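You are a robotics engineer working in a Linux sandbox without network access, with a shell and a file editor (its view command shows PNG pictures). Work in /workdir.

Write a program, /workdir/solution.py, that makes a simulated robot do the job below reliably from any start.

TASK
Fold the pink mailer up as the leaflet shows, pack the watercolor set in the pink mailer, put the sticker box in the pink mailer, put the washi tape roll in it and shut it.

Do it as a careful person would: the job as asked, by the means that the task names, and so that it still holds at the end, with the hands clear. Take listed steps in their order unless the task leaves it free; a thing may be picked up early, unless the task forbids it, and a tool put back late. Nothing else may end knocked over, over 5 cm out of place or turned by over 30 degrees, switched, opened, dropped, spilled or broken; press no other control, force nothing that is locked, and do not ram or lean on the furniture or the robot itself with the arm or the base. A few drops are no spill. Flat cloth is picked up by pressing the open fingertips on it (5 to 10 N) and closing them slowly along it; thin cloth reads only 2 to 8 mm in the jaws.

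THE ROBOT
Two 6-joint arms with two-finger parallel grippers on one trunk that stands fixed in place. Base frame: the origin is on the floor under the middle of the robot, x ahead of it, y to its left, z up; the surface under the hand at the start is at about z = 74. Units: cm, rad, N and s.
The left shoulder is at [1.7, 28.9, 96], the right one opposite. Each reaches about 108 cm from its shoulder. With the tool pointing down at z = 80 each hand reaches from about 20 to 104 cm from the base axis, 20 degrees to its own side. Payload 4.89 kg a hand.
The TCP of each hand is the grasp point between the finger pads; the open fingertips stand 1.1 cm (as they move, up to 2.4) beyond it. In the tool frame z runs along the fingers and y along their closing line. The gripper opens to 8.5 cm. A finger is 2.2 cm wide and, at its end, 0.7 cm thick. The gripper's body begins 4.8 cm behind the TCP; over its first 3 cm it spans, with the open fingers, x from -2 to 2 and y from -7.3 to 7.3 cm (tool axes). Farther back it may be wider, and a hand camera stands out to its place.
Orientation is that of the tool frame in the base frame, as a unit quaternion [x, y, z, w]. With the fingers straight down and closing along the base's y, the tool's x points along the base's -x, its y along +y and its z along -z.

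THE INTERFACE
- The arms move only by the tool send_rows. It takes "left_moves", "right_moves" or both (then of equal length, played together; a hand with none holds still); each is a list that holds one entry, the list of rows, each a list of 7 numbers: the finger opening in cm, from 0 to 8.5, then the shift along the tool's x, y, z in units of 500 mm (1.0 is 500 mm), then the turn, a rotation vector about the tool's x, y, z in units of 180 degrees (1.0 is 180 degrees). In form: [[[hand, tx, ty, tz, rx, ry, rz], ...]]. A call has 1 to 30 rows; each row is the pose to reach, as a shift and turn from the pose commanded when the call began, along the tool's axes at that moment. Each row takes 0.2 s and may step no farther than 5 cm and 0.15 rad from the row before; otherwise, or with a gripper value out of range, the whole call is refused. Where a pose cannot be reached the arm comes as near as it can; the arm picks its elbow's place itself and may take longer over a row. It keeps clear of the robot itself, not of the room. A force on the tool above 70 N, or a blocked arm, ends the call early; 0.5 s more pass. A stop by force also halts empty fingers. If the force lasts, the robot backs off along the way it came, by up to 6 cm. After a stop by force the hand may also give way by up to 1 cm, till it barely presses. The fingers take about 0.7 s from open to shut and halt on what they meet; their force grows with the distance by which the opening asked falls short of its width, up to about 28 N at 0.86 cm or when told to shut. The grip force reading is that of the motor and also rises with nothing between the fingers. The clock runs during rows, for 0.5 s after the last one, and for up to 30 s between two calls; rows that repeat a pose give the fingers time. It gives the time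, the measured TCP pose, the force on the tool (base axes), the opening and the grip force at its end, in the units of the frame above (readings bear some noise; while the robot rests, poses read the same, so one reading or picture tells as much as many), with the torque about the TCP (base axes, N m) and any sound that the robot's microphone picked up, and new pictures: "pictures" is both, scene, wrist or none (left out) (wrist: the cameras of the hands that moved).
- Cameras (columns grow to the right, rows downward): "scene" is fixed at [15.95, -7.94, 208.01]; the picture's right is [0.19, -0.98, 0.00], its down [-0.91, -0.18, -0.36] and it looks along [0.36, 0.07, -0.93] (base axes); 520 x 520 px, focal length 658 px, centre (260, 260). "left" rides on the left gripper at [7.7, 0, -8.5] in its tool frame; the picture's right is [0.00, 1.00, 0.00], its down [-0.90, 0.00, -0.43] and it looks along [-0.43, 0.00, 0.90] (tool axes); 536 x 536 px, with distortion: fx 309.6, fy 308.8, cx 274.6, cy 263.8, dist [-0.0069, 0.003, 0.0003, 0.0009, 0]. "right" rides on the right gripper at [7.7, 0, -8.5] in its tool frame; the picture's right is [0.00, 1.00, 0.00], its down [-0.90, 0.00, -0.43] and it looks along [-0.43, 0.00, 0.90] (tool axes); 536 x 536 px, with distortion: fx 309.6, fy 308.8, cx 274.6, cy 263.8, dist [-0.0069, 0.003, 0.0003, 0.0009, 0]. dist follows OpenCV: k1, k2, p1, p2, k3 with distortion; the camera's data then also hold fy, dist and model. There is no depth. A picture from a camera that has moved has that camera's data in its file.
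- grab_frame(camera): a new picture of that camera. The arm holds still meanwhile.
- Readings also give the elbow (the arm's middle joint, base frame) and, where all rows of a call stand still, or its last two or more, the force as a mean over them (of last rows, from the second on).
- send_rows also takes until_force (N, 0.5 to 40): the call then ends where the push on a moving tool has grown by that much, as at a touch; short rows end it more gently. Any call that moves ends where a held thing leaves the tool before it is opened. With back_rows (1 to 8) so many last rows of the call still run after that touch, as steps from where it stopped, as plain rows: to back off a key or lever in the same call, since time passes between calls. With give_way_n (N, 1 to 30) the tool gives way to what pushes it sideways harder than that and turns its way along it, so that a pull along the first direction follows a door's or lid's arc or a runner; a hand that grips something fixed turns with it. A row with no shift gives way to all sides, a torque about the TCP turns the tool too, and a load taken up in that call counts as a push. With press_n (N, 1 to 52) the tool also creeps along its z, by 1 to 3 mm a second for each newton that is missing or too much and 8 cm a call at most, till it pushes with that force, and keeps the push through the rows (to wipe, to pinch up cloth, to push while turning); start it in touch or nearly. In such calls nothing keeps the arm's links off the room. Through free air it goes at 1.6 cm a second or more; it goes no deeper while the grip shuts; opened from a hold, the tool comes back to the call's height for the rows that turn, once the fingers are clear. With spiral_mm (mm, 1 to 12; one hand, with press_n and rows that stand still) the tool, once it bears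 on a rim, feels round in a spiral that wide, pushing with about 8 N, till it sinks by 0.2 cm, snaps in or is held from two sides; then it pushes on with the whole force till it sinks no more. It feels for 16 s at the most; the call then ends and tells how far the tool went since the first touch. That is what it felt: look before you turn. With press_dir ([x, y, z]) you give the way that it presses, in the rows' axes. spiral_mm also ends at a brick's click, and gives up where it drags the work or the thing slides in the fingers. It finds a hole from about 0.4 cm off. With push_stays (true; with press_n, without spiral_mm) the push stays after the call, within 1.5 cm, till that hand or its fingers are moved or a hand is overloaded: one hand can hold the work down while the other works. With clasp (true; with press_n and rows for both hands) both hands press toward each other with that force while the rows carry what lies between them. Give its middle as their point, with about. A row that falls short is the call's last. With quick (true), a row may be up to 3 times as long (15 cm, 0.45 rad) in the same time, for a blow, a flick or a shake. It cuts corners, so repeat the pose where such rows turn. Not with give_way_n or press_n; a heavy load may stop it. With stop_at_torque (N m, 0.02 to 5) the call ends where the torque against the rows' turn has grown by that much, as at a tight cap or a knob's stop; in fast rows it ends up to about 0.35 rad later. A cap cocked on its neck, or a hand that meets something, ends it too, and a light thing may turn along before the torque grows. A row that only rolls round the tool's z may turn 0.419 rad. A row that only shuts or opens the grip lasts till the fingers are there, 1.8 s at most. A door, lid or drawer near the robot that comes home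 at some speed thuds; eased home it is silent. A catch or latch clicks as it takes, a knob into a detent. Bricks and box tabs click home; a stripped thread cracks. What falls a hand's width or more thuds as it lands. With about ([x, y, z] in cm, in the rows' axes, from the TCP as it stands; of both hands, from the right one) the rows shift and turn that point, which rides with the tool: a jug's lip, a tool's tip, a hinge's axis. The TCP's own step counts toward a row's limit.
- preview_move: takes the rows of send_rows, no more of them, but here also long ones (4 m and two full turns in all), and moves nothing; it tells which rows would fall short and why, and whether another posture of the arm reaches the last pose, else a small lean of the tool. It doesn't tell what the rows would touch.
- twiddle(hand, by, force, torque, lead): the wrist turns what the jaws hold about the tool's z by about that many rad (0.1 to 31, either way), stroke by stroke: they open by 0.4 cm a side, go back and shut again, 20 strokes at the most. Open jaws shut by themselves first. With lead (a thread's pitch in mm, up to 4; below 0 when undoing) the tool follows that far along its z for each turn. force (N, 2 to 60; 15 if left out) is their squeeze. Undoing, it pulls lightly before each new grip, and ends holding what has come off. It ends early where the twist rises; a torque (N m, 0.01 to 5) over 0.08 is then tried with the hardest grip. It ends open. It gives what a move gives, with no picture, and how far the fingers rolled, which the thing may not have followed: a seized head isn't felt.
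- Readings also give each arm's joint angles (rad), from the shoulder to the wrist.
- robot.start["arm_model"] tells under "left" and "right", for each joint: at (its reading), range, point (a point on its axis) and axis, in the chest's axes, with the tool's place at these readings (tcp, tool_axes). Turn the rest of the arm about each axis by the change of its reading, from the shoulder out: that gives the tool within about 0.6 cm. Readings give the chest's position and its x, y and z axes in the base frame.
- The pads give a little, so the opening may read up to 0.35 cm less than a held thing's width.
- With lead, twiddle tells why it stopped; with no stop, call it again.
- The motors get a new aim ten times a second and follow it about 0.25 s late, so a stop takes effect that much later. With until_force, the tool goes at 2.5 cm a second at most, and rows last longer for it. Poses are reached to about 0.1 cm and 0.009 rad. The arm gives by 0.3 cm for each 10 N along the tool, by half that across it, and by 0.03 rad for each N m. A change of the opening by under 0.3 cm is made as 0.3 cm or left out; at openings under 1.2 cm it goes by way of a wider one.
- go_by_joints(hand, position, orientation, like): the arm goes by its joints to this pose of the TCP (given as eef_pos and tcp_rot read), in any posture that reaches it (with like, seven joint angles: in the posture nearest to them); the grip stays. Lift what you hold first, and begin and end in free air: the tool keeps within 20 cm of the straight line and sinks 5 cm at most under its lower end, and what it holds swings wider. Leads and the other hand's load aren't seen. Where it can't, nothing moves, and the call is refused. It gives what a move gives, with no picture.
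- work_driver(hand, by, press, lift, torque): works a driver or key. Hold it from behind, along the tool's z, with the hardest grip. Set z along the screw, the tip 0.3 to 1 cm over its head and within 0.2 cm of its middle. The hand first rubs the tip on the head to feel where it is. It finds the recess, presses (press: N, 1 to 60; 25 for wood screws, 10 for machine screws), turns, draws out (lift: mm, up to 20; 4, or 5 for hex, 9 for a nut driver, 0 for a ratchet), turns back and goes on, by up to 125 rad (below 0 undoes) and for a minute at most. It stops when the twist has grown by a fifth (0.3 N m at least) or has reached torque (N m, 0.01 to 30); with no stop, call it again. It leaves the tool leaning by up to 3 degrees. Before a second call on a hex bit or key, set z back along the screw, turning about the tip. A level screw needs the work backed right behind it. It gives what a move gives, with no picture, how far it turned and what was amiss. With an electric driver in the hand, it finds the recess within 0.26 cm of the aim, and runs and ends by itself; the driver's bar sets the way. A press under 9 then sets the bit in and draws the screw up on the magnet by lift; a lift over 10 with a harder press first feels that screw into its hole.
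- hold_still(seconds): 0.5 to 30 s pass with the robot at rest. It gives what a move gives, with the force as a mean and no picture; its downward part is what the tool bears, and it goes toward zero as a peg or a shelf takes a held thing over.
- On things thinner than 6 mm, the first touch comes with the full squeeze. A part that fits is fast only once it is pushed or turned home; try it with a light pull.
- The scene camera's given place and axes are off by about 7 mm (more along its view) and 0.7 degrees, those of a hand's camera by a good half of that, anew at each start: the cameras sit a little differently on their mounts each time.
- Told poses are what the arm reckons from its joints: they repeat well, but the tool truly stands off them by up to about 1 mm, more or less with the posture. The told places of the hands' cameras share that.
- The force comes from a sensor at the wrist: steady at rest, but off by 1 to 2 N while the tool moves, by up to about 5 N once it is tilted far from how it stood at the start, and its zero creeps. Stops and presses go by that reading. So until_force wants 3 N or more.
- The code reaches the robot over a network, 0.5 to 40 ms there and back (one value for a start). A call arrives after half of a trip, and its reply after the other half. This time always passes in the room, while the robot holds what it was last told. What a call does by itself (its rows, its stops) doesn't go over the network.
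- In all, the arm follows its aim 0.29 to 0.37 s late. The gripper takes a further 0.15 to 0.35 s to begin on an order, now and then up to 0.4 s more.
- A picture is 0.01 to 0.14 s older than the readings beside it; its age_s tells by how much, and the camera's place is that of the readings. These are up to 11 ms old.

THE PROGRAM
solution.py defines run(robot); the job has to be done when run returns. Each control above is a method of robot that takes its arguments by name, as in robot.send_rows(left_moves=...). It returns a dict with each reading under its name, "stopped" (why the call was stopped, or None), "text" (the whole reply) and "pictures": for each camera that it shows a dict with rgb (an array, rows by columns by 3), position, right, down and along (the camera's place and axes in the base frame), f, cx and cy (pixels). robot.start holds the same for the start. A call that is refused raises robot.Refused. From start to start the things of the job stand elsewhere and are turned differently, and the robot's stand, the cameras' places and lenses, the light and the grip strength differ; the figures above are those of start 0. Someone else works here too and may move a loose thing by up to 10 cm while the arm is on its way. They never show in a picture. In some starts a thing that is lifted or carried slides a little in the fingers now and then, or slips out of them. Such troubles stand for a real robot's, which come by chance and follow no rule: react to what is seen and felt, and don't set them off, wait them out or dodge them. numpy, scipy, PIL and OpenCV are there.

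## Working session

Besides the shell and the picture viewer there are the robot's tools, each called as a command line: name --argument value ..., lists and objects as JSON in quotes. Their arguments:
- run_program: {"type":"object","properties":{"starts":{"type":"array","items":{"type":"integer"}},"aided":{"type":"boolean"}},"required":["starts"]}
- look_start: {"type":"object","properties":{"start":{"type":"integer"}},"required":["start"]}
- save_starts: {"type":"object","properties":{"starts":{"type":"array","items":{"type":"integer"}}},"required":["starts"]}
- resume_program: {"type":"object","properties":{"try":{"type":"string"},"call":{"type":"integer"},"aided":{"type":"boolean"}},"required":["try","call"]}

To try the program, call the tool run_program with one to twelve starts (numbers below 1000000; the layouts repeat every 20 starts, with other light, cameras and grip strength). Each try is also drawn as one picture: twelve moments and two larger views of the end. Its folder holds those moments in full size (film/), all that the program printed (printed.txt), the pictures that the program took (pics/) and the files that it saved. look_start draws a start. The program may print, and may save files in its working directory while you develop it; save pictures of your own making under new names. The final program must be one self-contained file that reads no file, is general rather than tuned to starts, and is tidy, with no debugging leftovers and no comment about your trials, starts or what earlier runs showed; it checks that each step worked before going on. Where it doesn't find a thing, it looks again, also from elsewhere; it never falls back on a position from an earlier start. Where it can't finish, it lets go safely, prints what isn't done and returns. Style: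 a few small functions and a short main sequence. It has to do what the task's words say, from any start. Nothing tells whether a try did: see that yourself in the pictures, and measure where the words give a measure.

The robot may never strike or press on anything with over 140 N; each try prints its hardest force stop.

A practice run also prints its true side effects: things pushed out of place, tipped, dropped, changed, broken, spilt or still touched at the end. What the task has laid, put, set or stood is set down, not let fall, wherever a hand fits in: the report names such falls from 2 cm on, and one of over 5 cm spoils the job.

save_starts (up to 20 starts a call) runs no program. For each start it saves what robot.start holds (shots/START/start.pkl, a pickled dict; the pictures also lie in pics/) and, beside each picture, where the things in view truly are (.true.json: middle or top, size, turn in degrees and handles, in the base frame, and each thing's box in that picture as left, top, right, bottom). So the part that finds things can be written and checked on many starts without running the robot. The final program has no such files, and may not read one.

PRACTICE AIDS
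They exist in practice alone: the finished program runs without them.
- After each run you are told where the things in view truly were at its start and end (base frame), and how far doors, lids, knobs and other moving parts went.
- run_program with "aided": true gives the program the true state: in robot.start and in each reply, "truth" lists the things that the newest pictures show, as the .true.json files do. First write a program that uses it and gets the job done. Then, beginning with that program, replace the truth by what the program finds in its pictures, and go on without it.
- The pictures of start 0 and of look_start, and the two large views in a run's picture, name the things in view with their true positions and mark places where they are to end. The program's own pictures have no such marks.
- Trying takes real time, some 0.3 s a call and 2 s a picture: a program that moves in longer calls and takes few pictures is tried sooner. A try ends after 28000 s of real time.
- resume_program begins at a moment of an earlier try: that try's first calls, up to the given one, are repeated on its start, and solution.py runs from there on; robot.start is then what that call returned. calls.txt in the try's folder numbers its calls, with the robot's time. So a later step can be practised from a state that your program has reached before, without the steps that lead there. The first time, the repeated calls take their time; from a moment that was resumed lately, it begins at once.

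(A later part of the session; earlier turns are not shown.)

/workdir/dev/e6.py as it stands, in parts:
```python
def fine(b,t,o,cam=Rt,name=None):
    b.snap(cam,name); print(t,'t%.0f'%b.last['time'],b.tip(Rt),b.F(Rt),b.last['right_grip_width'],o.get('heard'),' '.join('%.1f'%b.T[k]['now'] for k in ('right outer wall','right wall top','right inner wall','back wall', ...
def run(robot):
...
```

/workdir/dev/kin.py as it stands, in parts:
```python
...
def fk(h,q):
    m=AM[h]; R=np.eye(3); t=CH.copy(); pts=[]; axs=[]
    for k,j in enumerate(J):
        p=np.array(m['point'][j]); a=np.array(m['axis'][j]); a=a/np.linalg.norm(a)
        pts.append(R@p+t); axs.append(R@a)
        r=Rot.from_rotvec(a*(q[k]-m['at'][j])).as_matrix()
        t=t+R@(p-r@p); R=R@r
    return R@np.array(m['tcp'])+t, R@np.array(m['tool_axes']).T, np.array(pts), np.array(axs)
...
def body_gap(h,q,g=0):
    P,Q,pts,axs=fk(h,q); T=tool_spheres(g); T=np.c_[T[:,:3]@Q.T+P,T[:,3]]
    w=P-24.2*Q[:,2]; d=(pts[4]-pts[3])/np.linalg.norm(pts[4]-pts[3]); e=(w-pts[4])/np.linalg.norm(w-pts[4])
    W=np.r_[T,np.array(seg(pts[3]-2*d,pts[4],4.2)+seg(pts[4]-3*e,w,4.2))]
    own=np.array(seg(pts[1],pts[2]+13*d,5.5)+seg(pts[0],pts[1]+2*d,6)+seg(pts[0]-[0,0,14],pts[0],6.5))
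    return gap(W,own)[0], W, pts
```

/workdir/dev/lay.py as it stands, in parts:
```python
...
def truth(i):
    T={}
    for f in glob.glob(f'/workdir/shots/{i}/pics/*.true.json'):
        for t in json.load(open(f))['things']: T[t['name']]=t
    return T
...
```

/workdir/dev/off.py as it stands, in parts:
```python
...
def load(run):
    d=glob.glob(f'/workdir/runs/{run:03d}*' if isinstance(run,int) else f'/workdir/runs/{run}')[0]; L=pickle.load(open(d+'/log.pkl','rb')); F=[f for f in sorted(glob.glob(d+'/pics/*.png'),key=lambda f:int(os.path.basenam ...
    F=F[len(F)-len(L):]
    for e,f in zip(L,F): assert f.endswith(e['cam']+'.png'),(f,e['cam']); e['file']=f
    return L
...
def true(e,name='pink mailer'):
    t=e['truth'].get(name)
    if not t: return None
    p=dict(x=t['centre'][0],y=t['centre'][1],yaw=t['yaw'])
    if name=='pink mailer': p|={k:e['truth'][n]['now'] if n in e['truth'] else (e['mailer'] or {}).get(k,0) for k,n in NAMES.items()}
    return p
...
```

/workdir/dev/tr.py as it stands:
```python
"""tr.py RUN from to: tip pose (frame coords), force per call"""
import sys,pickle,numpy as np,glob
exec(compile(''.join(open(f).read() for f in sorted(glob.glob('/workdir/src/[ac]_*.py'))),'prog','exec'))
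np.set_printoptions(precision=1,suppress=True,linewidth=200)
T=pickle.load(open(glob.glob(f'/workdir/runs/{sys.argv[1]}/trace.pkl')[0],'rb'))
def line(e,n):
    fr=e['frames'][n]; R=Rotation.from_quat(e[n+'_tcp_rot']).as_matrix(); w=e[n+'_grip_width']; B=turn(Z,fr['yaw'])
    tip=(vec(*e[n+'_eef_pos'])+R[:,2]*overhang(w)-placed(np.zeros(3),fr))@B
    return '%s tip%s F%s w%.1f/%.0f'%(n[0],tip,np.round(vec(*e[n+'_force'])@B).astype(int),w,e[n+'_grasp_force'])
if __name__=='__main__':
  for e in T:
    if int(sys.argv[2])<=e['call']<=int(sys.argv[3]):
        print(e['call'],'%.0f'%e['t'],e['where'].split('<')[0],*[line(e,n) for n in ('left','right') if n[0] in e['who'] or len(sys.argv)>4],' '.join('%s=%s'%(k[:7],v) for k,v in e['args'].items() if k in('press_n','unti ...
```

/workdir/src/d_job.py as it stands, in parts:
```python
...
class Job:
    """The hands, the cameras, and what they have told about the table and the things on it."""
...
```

```bash
cd /workdir/dev; python3 tr.py 039_start42 160 176 both; cat ../runs/039_start42/printed.txt | head -60; python3 - <<'E'
exec(open('off.py').read())
L=load('039_start46')
e=L[-1]
for k,t in e['truth'].items(): print(k,{a:b for a,b in t.items() if a not in('box','name')})
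E
```

```text
160 373 lock_side l tip[-2.5 -0.3  0.6] F[-1 -5 30] w0.0/31 r tip[11.1 -9.5 10. ] F[0 0 0] w0.0/29  
161 376 roll_over l tip[-2.5 -0.3  0.6] F[-2 -5 30] w0.0/31 r tip[21.2 -4.9 -3.2] F[ 1 -1 -2] w0.0/29  
162 382 roll_over l tip[-2.5 -0.3  0.6] F[-1 -4 29] w0.0/31 r tip[ 9.8  0.  10.7] F[ 2 -1 -3] w0.0/30  
163 386 roll_over l tip[-2.5 -0.3  0.6] F[-1 -4 30] w0.0/31 r tip[7.5 0.  7.2] F[1 0 2] w5.6/0  
164 388 roll_over l tip[-2.5 -0.3  0.6] F[-1 -4 30] w0.0/31 r tip[ 7.5 -0.   3.3] F[-1  0  2] w5.6/1  
165 391 roll_over l tip[-2.5 -0.3  0.6] F[-2 -3 30] w0.0/31 r tip[8.2 0.  3.2] F[-6 -2 -1] w2.0/21  
166 393 roll_over l tip[-2.5 -0.   0.6] F[-1  4 30] w0.0/31 r tip[8.2 1.9 3.1] F[ -3 -17  24] w2.0/21  
167 395 lock_side l tip[-2.5 -0.   0.6] F[-1  5 30] w0.0/31 r tip[8.2 1.9 3.1] F[ -4 -16  25] w1.9/21 press_n=25 
168 398 knead l tip[-2.5 -0.   0.6] F[-1  4 30] w0.0/31 r tip[8.5 2.1 2.6] F[  7 -10  22] w1.1/24 press_n=25 
169 400 let_up l tip[-2.5 -0.5 12.1] F[-1  0  0] w0.0/32 r tip[8.4 2.3 2.2] F[ 2 -5 24] w1.0/22  
170 402 lock_side l tip[-2.5 -0.4 12.1] F[0 1 0] w0.0/32 r tip[8.4 2.3 1.3] F[-2  1  2] w3.0/0  
171 404 lock_side l tip[-2.5 -0.4 12.1] F[0 0 0] w0.0/32 r tip[ 8.1 -1.8 12.6] F[0 0 0] w3.0/0  
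172 408 rest l tip[-25.    0.1  24.1] F[0 1 0] w0.0/32 r tip[25.   0.  24.1] F[-1  0  0] w0.0/33  
173 410 see_mailer l tip[-24.9  -1.3  24. ] F[0 1 0] w0.0/32 r tip[ 4.9  6.9 29. ] F[0 0 0] w0.0/33  
175 413 rest l tip[-24.9  -1.3  24.1] F[0 1 0] w0.0/32 r tip[25. -0. 24.] F[0 0 0] w0.0/33  
176 416 draw_in l tip[-24.9  -2.   24.1] F[0 1 0] w0.0/32 r tip[ 8.5 -0.1  4.4] F[0 0 0] w3.0/0  
 16 survey edge 54.77 (0.04 0.02 -0.2) (-0.05 -0.17 -0.2) (0.18 0.10 -0.7) (0.15 0.01 0.0)
    goal y -4 ['water', 'washi']
    packed water [-0.   2.9  1.1] yaw 0 tilt 0
    packed stick [ 3.7 -2.1  1.1] yaw -4 tilt 0
    packed water [-0.   2.9  1.1] yaw 0 tilt 0
    packed stick [ 3.7 -2.1  1.1] yaw -4 tilt 0
    packed washi [-3.6 -1.8  1.1] yaw 20 tilt 0
final lid=91 rwt=82 riw=97
end t714 calls 326 real 3368 14:58
pink mailer {'centre': [42.3, 0.3, 74.1], 'size': [17.6, 11.3, 0.3], 'yaw': -93.0, 'tilt': 0, 'foot_top_z': [74.0, 74.3]}
watercolor set {'centre': [81.4, 17.9, 74.8], 'size': [7.2, 5.0, 1.7], 'yaw': 90.0, 'tilt': 0, 'foot_top_z': [74.0, 75.7]}
inside {'top': [42.7, 0.2, 74.3], 'size': [13.2, 8.6], 'yaw': -93.0}
sticker box {'centre': [80.5, -39.0, 74.8], 'size': [6.0, 4.4, 1.6], 'yaw': -121.0, 'tilt': 0, 'foot_top_z': [74.0, 75.6]}
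right inner wall {'centre': [41.4, -18.9, 74.2], 'handles': [[41.3, -21.4, 74.2]], 'moves': 'turns', 'axis': [-1.0, 0.04, 0.0], 'pivot': [41.6, -15.7, 74.2], 'now': -0.0, 'shut_open': [90.0, 0.0]}
right wall top {'centre': [41.6, -15.4, 74.2], 'moves': 'turns', 'axis': [-1.0, 0.04, 0.0], 'pivot': [41.6, -15.1, 74.2], 'now': -0.0, 'shut_open': [90.0, 0.0]}
right outer wall {'centre': [41.8, -11.8, 74.2], 'moves': 'turns', 'axis': [-1.0, 0.04, 0.0], 'pivot': [41.9, -8.6, 74.1], 'now': 0.0, 'shut_open': [90.0, 0.0]}
right back ear {'centre': [45.5, -8.3, 77.6], 'handles': [[43.5, -8.2, 77.4]], 'moves': 'turns', 'axis': [-0.13, 0.01, -0.99], 'pivot': [48.0, -8.5, 77.4], 'now': 91.0, 'shut_open': [90.0, 0.0]}
right front ear {'centre': [38.7, -7.9, 77.3], 'handles': [[40.7, -7.9, 76.9]], 'moves': 'turns', 'axis': [-0.01, 0.0, 1.0], 'pivot': [36.2, -8.0, 77.5], 'now': 93.5, 'shut_open': [90.0, 0.0]}
right lid wing {'centre': [50.4, -10.2, 85.7], 'handles': [[50.7, -12.6, 86.8]], 'moves': 'turns', 'axis': [-0.37, 0.02, -0.93], 'pivot': [50.4, -7.8, 85.5], 'now': 0.1, 'shut_open': [90.0, 0.0]}
back wall {'centre': [48.4, 0.0, 77.4], 'moves': 'turns', 'axis': [-0.04, -1.0, 0.0], 'pivot': [47.9, 0.0, 74.1], 'now': 82.4, 'shut_open': [90.0, 0.0]}
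front wall {'centre': [36.6, 0.5, 77.4], 'moves': 'turns', 'axis': [0.04, 1.0, 0.0], 'pivot': [36.7, 0.5, 74.1], 'now': 89.4, 'shut_open': [90.0, 0.0]}
left lid wing {'centre': [51.3, 10.0, 85.7], 'handles': [[51.8, 12.3, 86.7]], 'moves': 'turns', 'axis': [0.37, -0.02, 0.93], 'pivot': [51.1, 7.6, 85.5], 'now': 0.0, 'shut_open': [90.0, 0.0]}
lid {'centre': [50.9, -0.1, 85.7], 'moves': 'turns', 'axis': [-0.04, -1.0, 0.0], 'pivot': [48.8, 0.0, 80.6], 'now': -14.2, 'shut_open': [90.0, 0.0]}
cup lid {'centre': [48.0, 29.0, 75.1], 'size': [5.4, 5.4, 2.2], 'yaw': 90.0, 'tilt': 0, 'foot_top_z': [74.0, 76.2]}
left wall top {'centre': [42.7, 8.8, 80.8], 'moves': 'turns', 'axis': [1.0, -0.04, 0.0], 'pivot': [42.7, 9.1, 80.7], 'now': 69.5, 'shut_open': [90.0, 0.0]}
```

```bash
cd /workdir; ls runs/039_start46 runs/039_start46/film; sed -n 150,160p runs/039_start46/calls.txt | cut -c1-200; ls runs | tail -40 | tr '\n' ' '
```

```text
runs/039_start46:
calls.txt
film
film.png
full.txt
log.pkl
pics
printed.txt
solution.py
states.pkl
trace.pkl

runs/039_start46/film:
00_0s.png
01_26s.png
02_45s.png
03_68s.png
04_93s.png
05_116s.png
06_147s.png
07_191s.png
08_253s.png
09_321s.png
10_400s.png
11_484s.png
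150 347.4 s send_rows
151 352.1 s send_rows
152 354.1 s send_rows
153 356.2 s send_rows
154 358.2 s send_rows
155 359.1 s send_rows
156 361.0 s send_rows
157 363.4 s send_rows
158 365.3 s send_rows
159 367.4 s send_rows
160 371.9 s send_rows
023_start4 024_start4 025_start4 026_start4 027_start4 028_start4 029_start4 030_start4 031_start4 032_start4 033_start4 034_start4 035_start4 036_start4 037_start28 037_start4 038_start20 038_start21 038_start22 038_start23 038_start25 038_start26 038_start27 038_start30 038_start32 038_start33 038_start35 038_start39 039_start42 039_start43 039_start45 039_start46 039_start48 039_start49 039_start51 039_start54 039_start55 039_start56 039_start57 039_start58 
```

```bash
cd /workdir/dev; cat > locks.py <<'E'
import sys,pickle,glob,numpy as np
sys.argv=[sys.argv[0],'039_start46']+sys.argv[1:]
exec(open('tr.py').read().split("if __name__")[0])
for f in sorted(sum([glob.glob(f'/workdir/runs/{r}_*/trace.pkl') for r in sys.argv[2].split(',')],[])):
    T=pickle.load(open(f,'rb')); out={}
    for e in T:
        w=e['where'].split('<')
        if w[0]=='knead' or (w[0]=='lock_side' and 'press_n' in e['args']):
            n='left' if 'l' in e['who'] else 'right'
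            s=line(e,n); out.setdefault(n,[]).append(s[s.index(']',4)-4:s.index(']',4)]+s[s.index(' F['):s.index(' F[')+5].replace(' F[',' x')+s[s.rindex(' w'):])
    g=[e['left_grasp_force'] for e in T if e['left_grip_width']<0.1]; h=[e['right_grasp_force'] for e in T if e['right_grip_width']<0.1]
    print(f.split('/')[-2],'strength',np.median(g),np.median(h))
    for n,v in out.items(): print('   ',n,len(v),' |'.join(v[:5]))
E
python3 locks.py 039; ls ../runs/038_start20
```

```text
039_start42 strength 31.8 30.8
    left 4  1.3 x1  w1.4/2 | 1.3 x 0 w1.5/3 | 1.2 x-3 w1.0/25 | 1.1 x-3 w1.5/0
    right 2  3.1 x - w1.9/21 | 2.6 x   w1.1/24
039_start43 strength 19.3 12.8
    left 4  1.3 x-8 w1.0/23 | 1.3 x-4 w1.4/2 | 1.3 x-1 w1.0/16 | 1.1 x-7 w1.5/0
039_start45 strength 19.0 20.1
    left 3  1.2 x-2 w1.4/0 | 1.1 x-7 w1.1/14 | 1.2 x-4 w1.5/0
    right 2  1.4 x-3 w1.6/5 | 1.2 x 4 w1.1/15
039_start46 strength 14.7 16.1
    left 11  1.2 x 3 w1.6/4 | 1.1 x 0 w1.2/13 | 1.2 x 0 w1.5/0 | 1.2 x 1 w1.2/16 | 1.2 x 0 w1.5/0
039_start48 strength 12.850000000000001 19.2
    left 11  1.3 x 3 w1.6/3 | 1.3 x-2 w1.2/16 | 1.3 x-3 w1.5/0 | 1.2 x-3 w1.2/14 | 1.2 x-3 w1.5/0
039_start49 strength 29.0 30.4
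    left 4  1.4 x 1 w1.4/2 | 1.2 x 0 w1.4/2 | 1.2 x-4 w1.0/25 | 1.  x-1 w1.5/0
    right 2  1.9 x 5 w1.7/11 | 1.7 x11 w1.1/22
039_start51 strength 28.7 28.8
    left 3  1.2 x-1 w1.4/3 | 1.2 x-8 w1.0/17 | 1.1 x-2 w1.5/0
039_start54 strength 32.7 32.7
    left 3  1.2 x 1 w1.3/4 | 1.2 x-4 w1.0/27 | 1.  x 1 w1.5/0
    right 3  1.5 x 2 w1.5/9 | 1.4 x 8 w1.1/24 | 1.  x 6 w1.5/0
039_start55 strength 28.8 28.9
    left 1  1.1 x-2 w1.4/1
    right 1  1.  x 7 w1.5/2
039_start56 strength 18.9 21.6
    left 3  1.2 x-1 w1.4/3 | 1.1 x-6 w1.1/20 | 1.  x-4 w1.5/0
039_start57 strength 29.2 30.3
    left 3  1.2 x 0 w1.4/3 | 1.1 x-4 w1.0/23 | 1.  x 0 w1.5/0
    right 3  3.  x - w2.0/20 | 2.6 x10 w1.1/22 | 1.1 x 6 w1.6/2
039_start58 strength 31.3 31.3
    left 3  1.3 x-1 w1.4/3 | 1.3 x-7 w1.1/26 | 1.1 x-3 w1.5/0
    right 3  1.3 x 6 w1.5/6 | 1.2 x11 w1.1/24 | 1.  x 9 w1.5/0
calls.txt
film
film.png
log.pkl
pics
printed.txt
solution.py
states.pkl
trace.pkl
```

```bash
cd /workdir/dev; python3 tr.py 039_start49 183 222; cat ../runs/039_start49/printed.txt
```

```text
183 436 check_load r tip[-0.  -0.   0.3] F[ 1 -1 -1] w6.0/10  
185 440 put_in r tip[-0.  -0.   0.4] F[0 0 0] w6.0/10 until_f=5 
186 441 put_in r tip[-0.   0.   0.4] F[ 0 -1 -1] w6.0/10  
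187 443 set_down r tip[-0.   0.  -0.4] F[ 0  0 -1] w6.0/10 until_f=3 stopped in row 8 (right hand): the force on the tool changed
188 444 set_down r tip[-0.  -0.  -0.3] F[ 1 -1  0] w6.5/0  
189 446 set_down r tip[ 0.  -0.1  8.8] F[ 0  0 -1] w6.5/0  
190 448 put_in r tip[18.1 -3.  20. ] F[ 0  0 -1] w6.5/0  
191 450 rest r tip[25.  -0.  23.9] F[ 0  0 -1] w0.0/29  
192 452 see_mailer r tip[ 5.1  7.1 28.9] F[ 0  0 -1] w0.0/29  
194 455 rest r tip[25.1  0.1 24. ] F[ 0  0 -1] w0.0/28  
195 458 push_aside r tip[-4.  -1.9  4. ] F[0 0 0] w0.0/29  
196 460 push_aside r tip[-4.1 -1.9  0.7] F[0 0 0] w0.0/29 until_f=5 stopped in row 7 (right hand): the force on the tool changed
197 463 push_aside r tip[18. -3. 20.] F[ 0 -1 -1] w0.0/28  
198 465 rest r tip[25.1 -0.1 24.1] F[ 0 -1 -1] w0.0/29  
199 467 pick r tip[-0.  0. 24.] F[ 0  0 -1] w6.2/0  
200 469 pick r tip[-0.1 -1.  16. ] F[0 0 0] w6.2/0  
202 470 pick r tip[-0. -1.  6.] F[ 0 -1 -1] w6.2/0  
204 471 pick r tip[ 0. -0.  3.] F[1 0 0] w6.2/0  
205 473 pick r tip[ 0.  -0.1  0.7] F[1 0 0] w6.2/0 until_f=5 
206 475 pick r tip[ 0.1 -0.1  0.4] F[ 1 -1  0] w4.3/18  
207 476 pick r tip[ 0.1 -0.1  0.4] F[ 0  0 -1] w4.3/18  
208 477 check_load r tip[ 0.1 -0.1  0.4] F[ 1  0 -1] w4.3/18  
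210 480 carry r tip[ 0.  -0.1  0.4] F[ 0 -1  0] w4.3/19  
211 484 bring r tip[ 0.  -0.2  0.4] F[1 0 0] w4.3/19  
212 485 check_load r tip[ 0.  -0.2  0.4] F[0 0 0] w4.3/18  
214 489 put_in r tip[ 0.1 -0.2  1.5] F[ 0  0 -1] w4.3/18 until_f=5 stopped in row 16 (right hand): the force on the tool change
215 490 set_down r tip[ 0.  -0.1  1.5] F[1 1 0] w4.3/17 until_f=3 stopped in row 3 (right hand): the force on the tool changed
216 492 set_down r tip[ 0.1 -0.1  1.6] F[0 1 0] w4.6/0  
217 493 set_down r tip[ 1.9 -0.1 10.4] F[1 1 0] w4.6/0  
218 495 put_in r tip[18. -3. 20.] F[ 0 -1 -1] w4.6/0  
219 497 rest r tip[25.  0. 24.] F[0 0 0] w0.0/28  
220 499 see_mailer r tip[ 5.  7. 29.] F[ 1 -1  0] w0.0/27  
222 502 rest r tip[25.  -0.1 24. ] F[ 0  0 -1] w0.0/27  
 16 survey edge 49.58 (-0.04 0.09 0.1) (0.01 0.08 0.2) (-0.03 -0.11 -1.8) (0.06 0.04 0.0)
    goal y -6 []
    load water (-0.10 0.18 -0.2) dz -0.05 tilt 0 w 7.20 f 18
    packed water [0.  3.  1.1] yaw 0 tilt 0
    packed stick [ 0.6 -1.7  1.1] yaw 0 tilt 0
    packed water [0.  3.  1.1] yaw 0 tilt 0
    packed stick [ 0.6 -1.7  1.1] yaw 1 tilt 0
    packed washi [-3.7 -2.6  2. ] yaw -64 tilt 29
final lid=92
end t661 calls 282 real 3232 14:57
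```

```bash
cd /workdir/dev; cat ../runs/039_start57/printed.txt; python3 tr.py 039_start57 246 280 both; cat ../runs/039_start57/full.txt | tail -5; cat ../runs/039_start58/printed.txt; cat ../runs/039_start58/full.txt | tail -5
```

```text
 16 survey edge 39.63 (-0.03 0.05 -0.1) (-0.02 0.03 -0.0) (0.11 0.13 0.2) (0.04 0.08 0.0)
    goal y 4 []
    packed water [-0.1  3.   1.1] yaw 0 tilt 0
    load stick (-0.23 0.03 0.4) dz 0.10 tilt 0 w 5.97 f 10
    load stick (-0.22 0.14 -0.1) dz 0.10 tilt 0 w 5.97 f 11
    packed stick [ 3.7 -1.7  1.1] yaw 0 tilt 0
    load washi (-0.17 0.11 0.0) dz 0.00 tilt 0 w 4.40 f 23
    packed water [-0.1  3.   1.1] yaw 0 tilt 0
    packed stick [ 3.7 -1.7  1.1] yaw 0 tilt 0
    packed washi [-3.6 -1.8  1.1] yaw -72 tilt 0
   stop stopped in row 20 (right hand): the arm was blocked; the commanded pose is now the measured one call 254 bend_flap<fold
trouble: stopped in row 20 (right hand): the arm was blocked; the commanded pose is now the measured one
final lid=92
end t629 calls 287 real 2920 14:58
246 543 rest l tip[-25.   0.  24.] F[0 0 0] w0.0/31 r tip[25.1  0.  24. ] F[0 1 0] w0.0/32  
247 545 see_mailer l tip[-25.   -0.4  24. ] F[0 0 0] w0.0/32 r tip[ 4.9  6.9 29. ] F[0 0 0] w0.0/31  
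249 548 rest l tip[-25.   -0.4  24. ] F[0 0 0] w0.0/31 r tip[25.  0. 24.] F[-1  0  0] w0.0/31  
250 552 steady l tip[-9.4 -1.   7.2] F[-1 -1  1] w0.0/31 r tip[25.   0.2 24. ] F[-1  0  0] w0.0/32  
251 553 steady l tip[-9.4 -0.9  6.4] F[-2 -4 16] w0.0/29 r tip[25.   0.2 24. ] F[0 0 0] w0.0/31 press_n=15 
252 558 clamp_lid l tip[-9.4 -0.9  6.4] F[-1 -3 14] w0.0/30 r tip[ 2.5  7.7 17.6] F[-1  0  0] w7.1/0  
253 560 clamp_lid l tip[-9.4 -0.9  6.4] F[-1 -3 14] w0.0/29 r tip[ 2.5  7.9 19. ] F[-1  1 -1] w0.8/0  
254 565 bend_flap l tip[-9.4 -0.8  6.5] F[-2 -1  4] w0.0/29 r tip[ 2.5 12.  15.5] F[ 1 -4  4] w0.7/0  stopped in row 20 (right hand): the arm was blocked; the com
255 566 back_off l tip[-9.4 -0.8  6.5] F[-2 -1  4] w0.0/29 r tip[ 2.5 12.  15.5] F[ 1 -4  4] w0.8/1  
256 567 back_off l tip[-12.1  -0.8  11.8] F[-1  0  0] w0.0/31 r tip[ 2.5 12.  15.5] F[ 2 -4  4] w0.8/0  
257 568 back_off l tip[-12.1  -0.9  24. ] F[-2  0  0] w0.0/32 r tip[ 2.5 12.  15.5] F[ 1 -3  5] w0.8/1  
258 570 back_off l tip[-12.   -0.9  24. ] F[-1  0  1] w0.0/32 r tip[ 2.6 11.9 15.6] F[ 0 -4  1] w3.0/0  
259 572 back_off l tip[-12.   -0.8  24. ] F[-2  0  1] w0.0/32 r tip[ 2.5  6.  16.4] F[ 1 -3  1] w3.0/1  
260 573 back_off l tip[-12.1  -0.8  23.9] F[-2  0  1] w0.0/31 r tip[ 2.5  6.1 24. ] F[ 1 -4 -1] w3.0/0  
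261 577 rest l tip[-25.    0.   23.9] F[0 0 0] w0.0/31 r tip[25.1  0.  23.9] F[-1  0  0] w0.0/31  
262 578 rest l tip[-25.1  -0.1  24. ] F[0 0 0] w0.0/31 r tip[25.1  0.  24. ] F[-1  0 -1] w0.0/31  
263 581 see_mailer l tip[-25.   -0.3  24. ] F[0 0 0] w0.0/32 r tip[ 5.  7. 29.] F[0 0 0] w0.0/32  
265 583 rest l tip[-25.   -0.3  24.1] F[0 0 0] w0.0/31 r tip[25. -0. 24.] F[-1  0  0] w0.0/31  
266 587 steady l tip[-9.3 -1.   7.1] F[-1  0  1] w0.0/31 r tip[25.   0.4 24. ] F[0 0 0] w0.0/32  
267 589 steady l tip[-9.3 -1.   6.5] F[-2 -3 15] w0.0/29 r tip[25.   0.3 24. ] F[-1  0  0] w0.0/32 press_n=15 
268 593 tuck_in l tip[-9.3 -1.   6.5] F[-2 -3 15] w0.0/29 r tip[ 1.9 14.9 16.7] F[0 0 0] w4.3/0  
269 598 tuck_in l tip[-9.3 -1.   6.5] F[-1 -2 14] w0.0/29 r tip[ 1.9 -2.8  8.7] F[-1 -4  3] w4.4/3  
270 599 tuck_in l tip[-9.3 -1.   6.5] F[-2 -2 14] w0.0/28 r tip[ 1.9 -3.6  7.4] F[0 1 1] w5.0/1  
271 600 tuck_in l tip[-9.3 -1.   6.5] F[-1 -2 16] w0.0/29 r tip[ 1.9 -3.6 13.1] F[-1  0 -1] w5.0/0  
272 602 tuck_in l tip[-9.4 -1.   6.5] F[-2 -3 14] w0.0/29 r tip[ 1.9 -3.6 12.8] F[0 0 0] w0.0/29  
273 604 tuck_in l tip[-9.3 -1.   6.5] F[-2 -3 15] w0.0/29 r tip[ 1.9 -3.8  7.7] F[0 0 1] w0.0/29  
274 606 tuck_in l tip[-9.4 -1.   6.5] F[-2 -3 14] w0.0/29 r tip[ 1.9 -3.9  6.4] F[ 2 -2 13] w0.0/29 press_n=15 
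275 607 tuck_in l tip[-9.4 -1.   6.5] F[-2 -2 14] w0.0/28 r tip[ 1.9 -3.9  6.4] F[ 2 -2 14] w0.0/28 press_n=15 
276 609 let_up l tip[-9.3 -1.   6.5] F[-2 -3 15] w0.0/29 r tip[ 1.9 -3.8 18.7] F[-1  0 -1] w0.0/29  
277 611 let_up l tip[-9.3 -1.1 19. ] F[-1  0  1] w0.0/32 r tip[ 1.9 -3.8 18.7] F[-1  0 -1] w0.0/29  
278 615 rest l tip[-25.  -0.  24.] F[0 0 1] w0.0/32 r tip[25.   0.  23.9] F[-1  0  0] w0.0/29  
279 617 see_mailer l tip[-25.   -0.4  24. ] F[0 0 0] w0.0/31 r tip[ 5.   7.1 29. ] F[-1  0  0] w0.0/30  
225 t483 pack [54.3 4.0 -91] lid=-14/-15
237 t516 fold [54.3 4.0 -91] lid=-10/-13 rlw=97/90
249 t548 fold [54.2 3.9 -91] lid=-10/-13 llw=92/91 rlw=97/90
265 t583 fold [55.0 4.1 -91] lid=-13/-16 tf=49/52 rlw=97/90
281 t620 fold [55.0 4.1 -91] mm10 lid=93/92 tf=80/88 rlw=97/90
 16 survey edge 44.81 (0.09 0.03 -0.2) (0.09 0.16 -0.0) (0.10 0.13 -0.9) (0.12 0.09 0.0)
    goal y 2 []
    packed water [0.  2.9 1.1] yaw 0 tilt 0
    packed stick [ 3.6 -1.9  1.1] yaw 0 tilt 0
    packed water [0.  2.9 1.1] yaw 0 tilt 0
    packed stick [ 3.6 -1.9  1.1] yaw 0 tilt 0
    packed washi [-3.5 -1.9  1.1] yaw 33 tilt 0
   stop stopped in row 20 (right hand): the arm was blocked; the commanded pose is now the measured one call 259 bend_flap<fold
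trouble: stopped in row 20 (right hand): the arm was blocked; the commanded pose is now the measured one
final lid=92
end t638 calls 292 real 3106 14:57
230 t488 pack [54.1 2.8 -91] lid=-13/-15
242 t523 fold [54.1 2.8 -90] lid=-10/-13 rlw=96/90
254 t557 fold [54.1 2.8 -90] lid=-9/-12 llw=89/87
270 t592 fold [55.2 2.8 -90] lid=-15/-17 tf=48/50
286 t630 fold [55.2 2.8 -89] mm11 lid=92/92 tf=82/88
```

```bash
cd /workdir/dev; cat kin.py; cat dry2.py; python3 - <<'E'
import pickle,numpy as np,glob
np.set_printoptions(precision=2,suppress=True,linewidth=200)
for f in sorted(glob.glob('/workdir/runs/039_*/trace.pkl')):
    T=pickle.load(open(f,'rb'))
    B=[e for e in T if e['where'].startswith('bend_flap')]
    for e in B[:2]:
        if 'seconds' in e['args'] or e['stop']: print(f.split('/')[-2],e['call'],np.array(e['right_eef_pos']),np.array(e['right_joint angles']),np.array(e['right_elbow']),np.array(e['left_elbow']),np.array(e['left_force']),np.array(e['right_force']),e['stop'] and e['stop'][:50])
E
```

```text
import numpy as np, pickle
from scipy.spatial.transform import Rotation as Rot
_s=pickle.load(open('/workdir/shots/4/start.pkl','rb')); AM=_s['arm_model']; CH=np.array([0,0,96.0])
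J=[0,1,3,4,5,6]
def fk(h,q):
    m=AM[h]; R=np.eye(3); t=CH.copy(); pts=[]; axs=[]
    for k,j in enumerate(J):
        p=np.array(m['point'][j]); a=np.array(m['axis'][j]); a=a/np.linalg.norm(a)
        pts.append(R@p+t); axs.append(R@a)
        r=Rot.from_rotvec(a*(q[k]-m['at'][j])).as_matrix()
        t=t+R@(p-r@p); R=R@r
    return R@np.array(m['tcp'])+t, R@np.array(m['tool_axes']).T, np.array(pts), np.array(axs)
def q0(h): return np.array(AM[h]['at'])[J]
def ik(h,p,R,q=None):
    q=q0(h) if q is None else q.copy()
    for it in range(400):
        P,Q,pts,axs=fk(h,q); e=np.r_[(p-P)/30,Rot.from_matrix(R@Q.T).as_rotvec()]
        n=np.linalg.norm(e)
        if n<1e-4: break
        if n>0.1: e*=0.1/n
        Jm=np.r_[np.cross(axs,P-pts).T/30,axs.T]
        q=q+Jm.T@np.linalg.solve(Jm@Jm.T+1e-4*np.eye(6),e)
    rg=np.array(AM[h]['range'])[J]
    return q,n<1e-3,np.min(np.r_[q-rg[:,0],rg[:,1]-q])
def seg(a,b,r,n=None):
    n=n or max(2,int(np.linalg.norm(b-a)/(r*0.6))+1); return [np.r_[a+(b-a)*t,r] for t in np.linspace(0,1,n)]
def tool_spheres(g):
    A=lambda *a:np.array(a,float); S=[]; tz=np.interp(g,[0,4,6,8.5],[2.4,2.2,1.85,1.1])
    for s in(-1,1):
        for x in(-.55,.55): S+=seg(A(x,s*(g/2+.45),tz-.5),A(x,s*(g/2+.65),tz-3.8),.55)
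        w=6.2+1.1*g/8.5
        for x in(-1,1):
            S+=seg(A(x,s*(g/2+1.3),tz-4.8),A(x,s*(w-1),-6.5+3*g/8.5),1.0); S+=seg(A(x,s*(w-1),-6.5+3*g/8.5),A(x,s*(w-1.5),-8.5),1.0)
    for y in(-2,0,2): S+=seg(A(0,y,-6.8),A(0,y,-10),2)
    S+=seg(A(0,0,-12),A(0,0,-28),4)
    S+=[np.r_[8.5,0,-10.2,2.1]]+seg(A(4,0,-12.5),A(8,0,-12),1.0)+[np.r_[-4,0,-10.5,2.3]]
    return np.array(S)
def spheres(h,q,g):
    P,Q,pts,axs=fk(h,q); T=tool_spheres(g); T=np.c_[T[:,:3]@Q.T+P,T[:,3]]
    w=P-24.2*Q[:,2]; d=(pts[4]-pts[3])/np.linalg.norm(pts[4]-pts[3]); e=(w-pts[4])/np.linalg.norm(w-pts[4])
    S=seg(pts[2],pts[3],4.2)+seg(pts[3]-2*d,pts[4],4.2)+seg(pts[4]-3*e,w,4.2)+seg(pts[1],pts[2]+13*d,6)
    return np.r_[T,np.array(S)]
def gap(a,b):
    D=np.linalg.norm(a[:,None,:3]-b[None,:,:3],axis=2)-a[:,None,3]-b[None,:,3]; i,j=np.unravel_index(D.argmin(),D.shape); return D[i,j],a[i,:3]
def body_gap(h,q,g=0):
    P,Q,pts,axs=fk(h,q); T=tool_spheres(g); T=np.c_[T[:,:3]@Q.T+P,T[:,3]]
    w=P-24.2*Q[:,2]; d=(pts[4]-pts[3])/np.linalg.norm(pts[4]-pts[3]); e=(w-pts[4])/np.linalg.norm(w-pts[4])
    W=np.r_[T,np.array(seg(pts[3]-2*d,pts[4],4.2)+seg(pts[4]-3*e,w,4.2))]
    own=np.array(seg(pts[1],pts[2]+13*d,5.5)+seg(pts[0],pts[1]+2*d,6)+seg(pts[0]-[0,0,14],pts[0],6.5))
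    return gap(W,own)[0], W, pts
"""kinematic dry run of src: python3 dry2.py layouts [part]"""
import sys,glob,traceback,pickle,numpy as np,kin,dry,lay
src=''.join(open(f).read() for f in sorted(glob.glob('/workdir/src/?_*.py'))); exec(compile(src,'prog','exec'))
EDGE={0:39.4,1:49.6,2:55,3:39.5,4:39.5,5:49.5,6:39.8,7:44.7,8:55.3,9:49.3,10:49.7,11:44.4,12:49,13:49.6,14:39.5,15:39.9,16:45,17:39.5,18:44.5,19:39.8}
class F(dry.Fake):
    def reply(s):
        o=super().reply(); o['arm_model']=kin.AM; o['pictures']={}; o['heard']=s.__dict__.get('sound'); return o
class V:
    def __init__(s,*a): pass
Job.view=lambda s,n=None:V(); mismatch=lambda *a:0
fit=lambda views,c,sh,pose,*a,**k:(dict(pose),400); fit_mailer=lambda v,p,c:(dict(p),400)
def survey(job):
    job.mailer=P('pink mailer'); job.edge=job.robot.edge; job.bare|=(MAP[...,0]>job.edge)&(MAP[...,0]<job.edge+46)&(abs(MAP[...,1]+5)<48)
    job.goods={g:P(g.name) for g in GOODS}
    for g,p in job.goods.items(): p['yaw']=FACING+wrap(p['yaw']-FACING,180)*(not g.round)
    frame=squared(shifted(job.mailer,*MIDDLE)); job.rest()
    for hand in job.hands.values():
        job.look(hand,frame,vec(28,-2,30)); job.look(hand,frame,vec(8,-6,22),pointing(-Z,heading(-10))); job.look(hand,frame,vec(0,-6,24),pointing(-Z,heading(190))); job.rest(hand)
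shows_inside=lambda *a:True
find_good=lambda views,good,h=0:dict(JOB.goods[good])
for i in map(int,sys.argv[1].split(',')):
    TT=lay.truth(i); P=lambda n:dict(x=TT[n]['centre'][0],y=TT[n]['centre'][1],yaw=TT[n]['yaw'])
    r=F(EDGE[i]); JOB=Job(r); print('== layout',i)
    part=sys.argv[2] if len(sys.argv)>2 else 'all'
    if part=='slide':
        survey(JOB); g=choose_goal(JOB); print(g['y'],[x.name for x in in_the_way(JOB,swept_area(JOB,g))]); slide_to_edge(JOB)
    else:
        if len(sys.argv)>3: choose_goal=lambda job:dict(x=job.edge+INSET,y=float(sys.argv[3]),yaw=FACING)
        fold_tray(JOB); [pack(JOB,g) for g in GOODS]; shut(JOB)
    print('time %.0f calls %d'%(r.t,r.calls))
039_start42 296 [72.17 -5.88 89.26] [ 0.44  1.03  0.    1.71  4.19  1.96 -1.53] [ 38.61 -25.8  117.89] [ 27.4  36.8 132.3] [-1.4  1.2 15.3] [2.2 5.1 4.4] None
039_start45 290 [67.11 -2.15 89.66] [ 0.57  1.01  0.    1.72  4.17  2.15 -1.49] [ 35.91 -21.8  118.48] [ 24.2  38.7 134.3] [-1.2  0.3 14.6] [ 8.5  0.8 15.5] None
039_start49 252 [66.75 -7.74 89.5 ] [ 0.46  0.97  0.    1.87  4.29  1.99 -1.52] [ 37.21 -25.69 119.9 ] [ 25.21  36.32 133.5 ] [-0.3 -1.2 14.6] [ 6.4 -0.7 13.1] None
039_start54 280 [63.76 -2.03 89.6 ] [ 0.6   0.99  0.    1.8   4.23  2.15 -1.49] [ 34.89 -21.29 119.3 ] [ 22.19  38.79 135.2 ] [ 0.7  0.1 14.9] [ 2.7  1.8 13.8] None
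039_start55 369 [63.83 -3.17 89.41] [ 0.6   1.    0.    1.8   4.24  2.19 -1.49] [ 35.11 -21.19 119.  ] [ 22.51  38.6  134.99] [-1.1  2.1 15.6] [ 8.  -0.5 14.1] None
039_start57 254 [63.81  1.34 89.93] [ 0.66  0.97  0.    1.74  4.07  2.23 -1.43] [ 33.29 -19.8  119.91] [ 21.3   40.09 135.59] [-0.7  2.4  4. ] [-3.6 -0.9  4.4] stopped in row 20 (right hand): the arm was blocke
039_start58 259 [63.77  0.14 89.91] [ 0.65  0.96  0.    1.77  4.09  2.21 -1.44] [ 33.52 -20.51 120.29] [ 21.3   39.79 135.61] [-0.9  0.2  3.4] [0.4 1.3 6.5] stopped in row 20 (right hand): the arm was blocke
```

```bash
cd /workdir/dev; cat dry.py | head -70; python3 - <<'E'
import kin,numpy as np
np.set_printoptions(precision=2,suppress=True,linewidth=200)
print(np.array(kin.AM['right']['range']))
for q in ([0.66,0.97,1.74,4.07,2.23,-1.43],[0.6,1.,1.8,4.24,2.19,-1.49],[0.44,1.03,1.71,4.19,1.96,-1.53]):
    P,Q,pts,axs=kin.fk('right',np.array(q)); print(P,Q[:,2],'\n',pts,kin.body_gap('right',np.array(q))[0]); cam=P+Q@np.array([8.5,0,-10.2]); print('cam',cam)
E
```

```text
"""kinematic dry run: python3 dry.py edge 'code using b' files..."""
import sys,traceback,numpy as np,kin,pickle
from scipy.spatial.transform import Rotation as Rot
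class Fake:
    class Refused(Exception): pass
    def __init__(s,edge,y0=0):
        s.q={h:kin.q0(h) for h in('left','right')}; s.g={h:8.5 for h in s.q}; s.t=0; s.edge=edge; s.m=[edge+2.65,y0,74.1]; s.yaw=-90
        s.cmd={h:kin.fk(h,s.q[h])[:2] for h in s.q}; s.start=s.reply(); s.calls=0; s.lim=dict(arm=1.0,own=2.5,beam=1.0,joint=0.1,table=0.3)
    def reply(s):
        o={'stopped':None,'text':'','time':s.t,'pictures':{c:{'rgb':np.zeros((4,4,3),np.uint8)} for c in('scene','left','right')},'truth':[{'name':'pink mailer','centre':s.m,'yaw':s.yaw,'tilt':0}]}
        for h in s.q:
            o[h+'_eef_pos']=s.cmd[h][0].copy(); o[h+'_tcp_rot']=Rot.from_matrix(s.cmd[h][1]).as_quat(); o[h+'_force']=np.zeros(3); o[h+'_grip_width']=s.g[h]; o[h+'_mean force']=np.zeros(3)
        return o
    def grab_frame(s,camera): return s.reply()
    def hold_still(s,seconds): s.t+=seconds; return s.reply()
    def send_rows(s,**k):
        s.calls+=1; hs=[h for h in s.q if h+'_moves' in k]; c0=dict(s.cmd); n=len(k[hs[0]+'_moves'][0]); worst={}
        def w(key,v,i,info=''):
            if v<s.lim[key.split()[0]] and (key not in worst or v<worst[key][0]): worst[key]=(round(float(v),2),i,info)
        for i in range(n):
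            for h in hs:
                r=k[h+'_moves'][0][i]; p=c0[h][0]+c0[h][1]@np.array(r[1:4])*50; R=c0[h][1]@Rot.from_rotvec(np.array(r[4:])*np.pi).as_matrix()
                if np.linalg.norm(p-s.cmd[h][0])>5 or Rot.from_matrix(R.T@s.cmd[h][1]).magnitude()>0.15: worst['STEP '+h]=(i,)
                q,ok,mg=kin.ik(h,p,R,s.q[h])
                if np.abs(q-s.q[h]).max()>0.5: worst['JUMP '+h]=(i,np.round(q-s.q[h],1))
                s.q[h]=q; s.cmd[h]=(p,R); s.g[h]=r[0]
                if not ok: worst['UNREACH '+h]=(i,)
                w('joint '+h,mg,i,np.round(q,1)); g,W,pts=kin.body_gap(h,q,r[0]); w('own '+h,g,i)
                w('beam '+h,np.min(np.hypot(np.maximum(W[:,0]-15,0),np.maximum(W[:,2]-80,0))-W[:,3]),i)
                V=W[W[:,3]>0.9]; w('table '+h,np.min(np.hypot(np.maximum(s.edge-V[:,0],0),np.maximum(V[:,2]-74,0))-V[:,3]),i)
            d,pt=kin.gap(*[kin.spheres(h,s.q[h],s.g[h]) for h in s.q]); w('arm',d,i,np.round([-(pt[1]-s.m[1]),pt[0]-s.m[0],pt[2]-74]))
        s.t+=n*0.2+0.5
        if worst:
            fr=[f'{f.name}:{f.lineno}' for f in traceback.extract_stack() if f.filename=='prog' and f.name not in('path','go','both','press','send','move','fold','persist','fold_tray','grip')]
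            print('>'.join(fr),f'n={n}',worst)
        return s.reply()
if __name__=='__main__':
    src=''.join(open(f).read() for f in sys.argv[3:]); G={}; exec(compile(src,'prog','exec'),G)
    G['print']=lambda *a,**k:None; G['Bot'].snap=lambda s,c,n=None:None
    for e in sys.argv[1].split(','):
        r=Fake(float(e)); G['robot']=r; G['b']=G['Bot'](r); G['b'].locate(); print('edge',e); exec(sys.argv[2],G); print('time %.0f calls %d'%(r.t,r.calls))
[[-2.97  2.97]
 [-1.66  1.95]
 [ 0.    0.  ]
 [ 0.03  2.86]
 [-1.15  4.76]
 [-2.97  2.97]
 [-3.05  3.05]]
[63.97  1.18 90.2 ] [ 0.99 -0.01 -0.17] 
 [[  6.   -42.    96.  ]
 [ -2.46 -31.1   96.  ]
 [ 33.26 -19.96 120.03]
 [ 46.22  -9.89  84.43]
 [ 38.44   0.14  84.43]
 [ 49.96   1.32  92.55]] 20.188549988128727
cam [53.81 -7.22 91.8 ]
[63.93 -3.16 89.38] [ 0.99 -0.02 -0.11] 
 [[  6.   -42.    96.  ]
 [ -1.79 -30.61  96.  ]
 [ 35.12 -21.23 118.97]
 [ 45.96 -13.81  82.03]
 [ 38.79  -3.33  82.03]
 [ 49.82  -2.83  90.89]] 19.1378709623499
cam [ 53.59 -11.42  90.42]
[72.25 -6.16 89.04] [ 0.99  0.05 -0.11] 
 [[  6.   -42.    96.  ]
 [  0.13 -29.51  96.  ]
 [ 38.67 -25.85 117.89]
 [ 52.53 -19.32  81.8 ]
 [ 47.13  -7.83  81.8 ]
 [ 58.15  -6.84  90.62]] 19.33898337200755
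cam [ 62.54 -15.14  90.22]
```

```bash
cd /workdir/dev; cat lay.py; python3 - <<'E'
import lay
for i in range(20):
    T=lay.truth(i)
    print(i,[(n[:9],t['centre'][:2],t['size'] if i<2 else '',t['foot_top_z'][1]) for n,t in T.items() if 'size' in t and 'centre' in t and not any(k in n for k in('mailer','water','stick','washi'))] if i<2 else '')
import json,glob
for i in range(20):
    L=json.load(open(glob.glob(f'/workdir/shots/{i}/pics/*scene.true.json')[0])); L=L if isinstance(L,list) else L['things']
    print(i,*['%s(%.0f,%.0f,%.0f)'%(t['name'][:5].strip(),*t['centre'][:2],t['foot_top_z'][1]-74) for t in L if 'foot_top_z' in t and not any(k in t['name'] for k in('mailer','water','stick','washi'))])
E
```

```text
import json,glob,pickle
def truth(i):
    T={}
    for f in glob.glob(f'/workdir/shots/{i}/pics/*.true.json'):
        for t in json.load(open(f))['things']: T[t['name']]=t
    return T
if __name__=='__main__':
  for i in range(20):
    T=truth(i); st=pickle.load(open(f'/workdir/shots/{i}/start.pkl','rb'))
    f=lambda n:'(%3.0f,%3.0f,%4.0f)'%(*T[n]['centre'][:2],T[n]['yaw']) if n in T else 'none'
    oth=[(k[:10],[round(v) for v in t['centre'][:2]]) for k,t in T.items() if not k.startswith(('pink mailer','water','sticker','washi')) and 'centre' in t and abs(t['centre'][1])<40]
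    print(i,f('pink mailer'),f('watercolor set'),f('sticker box'),f('washi tape roll'),[round(v) for v in st['left_eef_pos']],[round(v) for v in st['right_eef_pos']],oth[:3])
0 []
1 [('cup lid', [74.4, 39.0], [5.4, 5.4, 2.2], 76.2)]
2 
3 
4 
5 
6 
7 
8 
9 
10 
11 
12 
13 
14 
15 
16 
17 
18 
19 
0
1 cup l(58,39,2) cup l(66,39,2) cup l(74,39,2)
2 cup l(63,34,2) cup l(71,34,2) poach(63,42,4)
3 cup l(56,44,2) cup l(64,44,2)
4
5 cup l(66,34,2) cup l(74,34,2) cup l(58,34,2) cup l(83,34,2) poach(66,42,4) poach(74,42,4) poach(58,42,4) poach(83,42,4)
6
7 cup l(61,39,2) cup l(69,39,2)
8
9 cup l(58,29,2)
10
11
12 cup l(66,44,2) cup l(58,44,2)
13 cup l(58,44,2) cup l(66,44,2)
14 cup l(69,44,2) cup l(61,44,2) cup l(78,44,2) cup l(53,44,2) poach(69,52,4) poach(61,52,4)
15
16
17 cup l(64,44,2) cup l(56,44,2)
18 cup l(61,44,2) cup l(69,44,2) cup l(53,44,2) cup l(78,44,2) poach(61,52,4) poach(69,52,4)
19
```

```bash
cd /workdir/dev; python3 - <<'E'
import re
s=open('dry.py').read()
s=s.replace("s.lim=dict(arm=1.0,own=2.5,beam=1.0,joint=0.1,table=0.3)","s.lim=dict(arm=1.0,own=2.5,beam=1.0,joint=0.1,table=0.3,cups=1.0,tray=3.0); s.job=None")
s=s.replace("            d,pt=kin.gap(","""                U=W[(W[:,1]+W[:,3]>26)&(W[:,0]+W[:,3]>44)&(W[:,3]>1.9)]
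                if len(U): k_=np.argmin(U[:,2]-U[:,3]); w('cups '+h,U[k_,2]-U[k_,3]-78.2,i,np.round(U[k_]))
                m=s.job and s.job.mailer
                if m and m.get('front'):
                    U=W[W[:,3]>3.9]; w('tray '+h,np.min(np.linalg.norm(np.maximum(np.abs(U[:,:3]-[m['x'],m['y'],77.3])-[5.8,9,3.5],0),axis=1)-U[:,3]),i)
            d,pt=kin.gap(""")
open('dry.py','w').write(s)
s=open('dry2.py').read()
s=s.replace("JOB=Job(r);","JOB=r.job=Job(r);")
open('dry2.py','w').write(s)
E
python3 dry2.py 17 all 4 2>&1 | cut -c1-260; python3 dry2.py 9 all -2 2>&1 | cut -c1-260
```

```text
== layout 17
attempt:660>turn_ears:983 n=15 {'tray right': (2.94, 14, '')}
attempt:660>turn_ears:983 n=15 {'tray right': (2.94, 14, '')}
attempt:660>turn_ears:983 n=15 {'cups left': (0.51, 4, array([43., 24., 81.,  2.])), 'tray left': (2.94, 14, '')}
attempt:660>turn_ears:982 n=12 {'cups left': (0.18, 10, array([48., 26., 80.,  2.]))}
attempt:660>turn_ears:983 n=15 {'cups left': (0.51, 1, array([44., 24., 81.,  2.])), 'tray left': (2.94, 14, '')}
attempt:660>lock_side:1040>push_back_wall:991 n=18 {'cups left': (-0.25, 14, array([57., 26., 80.,  2.]))}
attempt:660>lock_side:1040 n=12 {'cups left': (-0.25, 3, array([57., 26., 80.,  2.]))}
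attempt:660>lock_side:1048>push_back_wall:991 n=19 {'cups left': (-0.25, 15, array([57., 26., 80.,  2.]))}
attempt:660>lock_side:1050 n=12 {'cups left': (-0.25, 3, array([57., 26., 80.,  2.]))}
attempt:660>lock_side:1048>push_back_wall:991 n=17 {'cups left': (-0.25, 13, array([57., 26., 80.,  2.]))}
attempt:660>lock_side:1050 n=12 {'cups left': (-0.25, 3, array([57., 26., 80.,  2.]))}
pack:820>attempt:660>put_in:796>set_down:727 n=11 {'tray left': (2.47, 10, '')}
pack:820>attempt:660>put_in:796>set_down:729 n=1 {'tray left': (2.47, 0, '')}
pack:820>attempt:660>put_in:796>set_down:727 n=11 {'tray right': (2.85, 10, '')}
pack:820>attempt:660>put_in:796>set_down:729 n=1 {'tray right': (2.85, 0, '')}
pack:820>attempt:660>put_in:796>set_down:727 n=11 {'tray right': (2.85, 10, '')}
pack:820>attempt:660>put_in:796>set_down:729 n=1 {'tray right': (2.85, 0, '')}
shut:1185>attempt:660>bend_flap:1152 n=20 {'tray right': (0.45, 19, '')}
shut:1185>attempt:660>bend_flap:1155 n=7 {'tray right': (0.45, 0, '')}
time 701 calls 272
== layout 9
attempt:660>turn_ears:983 n=15 {'tray right': (2.94, 14, '')}
attempt:660>turn_ears:983 n=15 {'tray right': (2.94, 14, '')}
attempt:660>turn_ears:983 n=15 {'tray left': (2.94, 14, '')}
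attempt:660>turn_ears:983 n=15 {'tray left': (2.94, 14, '')}
attempt:660>lock_side:1040>push_back_wall:991 n=18 {'cups left': (0.55, 13, array([68., 24., 81.,  2.]))}
attempt:660>lock_side:1040 n=12 {'cups left': (0.55, 4, array([68., 24., 81.,  2.]))}
attempt:660>lock_side:1042>roll_over:1017 n=12 {'cups left': (-4.24, 11, array([47., 27., 76.,  2.]))}
attempt:660>lock_side:1042>roll_over:1018 n=22 {'cups left': (-3.18, 0, array([47., 27., 77.,  2.]))}
attempt:660>lock_side:1048>push_back_wall:991 n=19 {'cups left': (0.55, 14, array([68., 24., 81.,  2.]))}
attempt:660>lock_side:1050 n=12 {'cups left': (0.55, 4, array([68., 24., 81.,  2.]))}
attempt:660>lock_side:1048>push_back_wall:991 n=17 {'cups left': (0.55, 12, array([68., 24., 81.,  2.]))}
attempt:660>lock_side:1050 n=12 {'cups left': (0.55, 4, array([68., 24., 81.,  2.]))}
pack:820>attempt:660>put_in:796>set_down:727 n=11 {'tray left': (2.47, 10, '')}
pack:820>attempt:660>put_in:796>set_down:729 n=1 {'tray left': (2.47, 0, '')}
pack:820>attempt:660>put_in:796>set_down:727 n=11 {'tray right': (2.85, 10, '')}
pack:820>attempt:660>put_in:796>set_down:729 n=1 {'tray right': (2.85, 0, '')}
pack:820>attempt:660>put_in:796>set_down:727 n=11 {'tray right': (2.85, 10, '')}
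pack:820>attempt:660>put_in:796>set_down:729 n=1 {'tray right': (2.85, 0, '')}
shut:1185>attempt:660>bend_flap:1152 n=20 {'tray right': (1.57, 19, '')}
shut:1185>attempt:660>bend_flap:1155 n=7 {'tray right': (1.57, 0, '')}
time 730 calls 289
```

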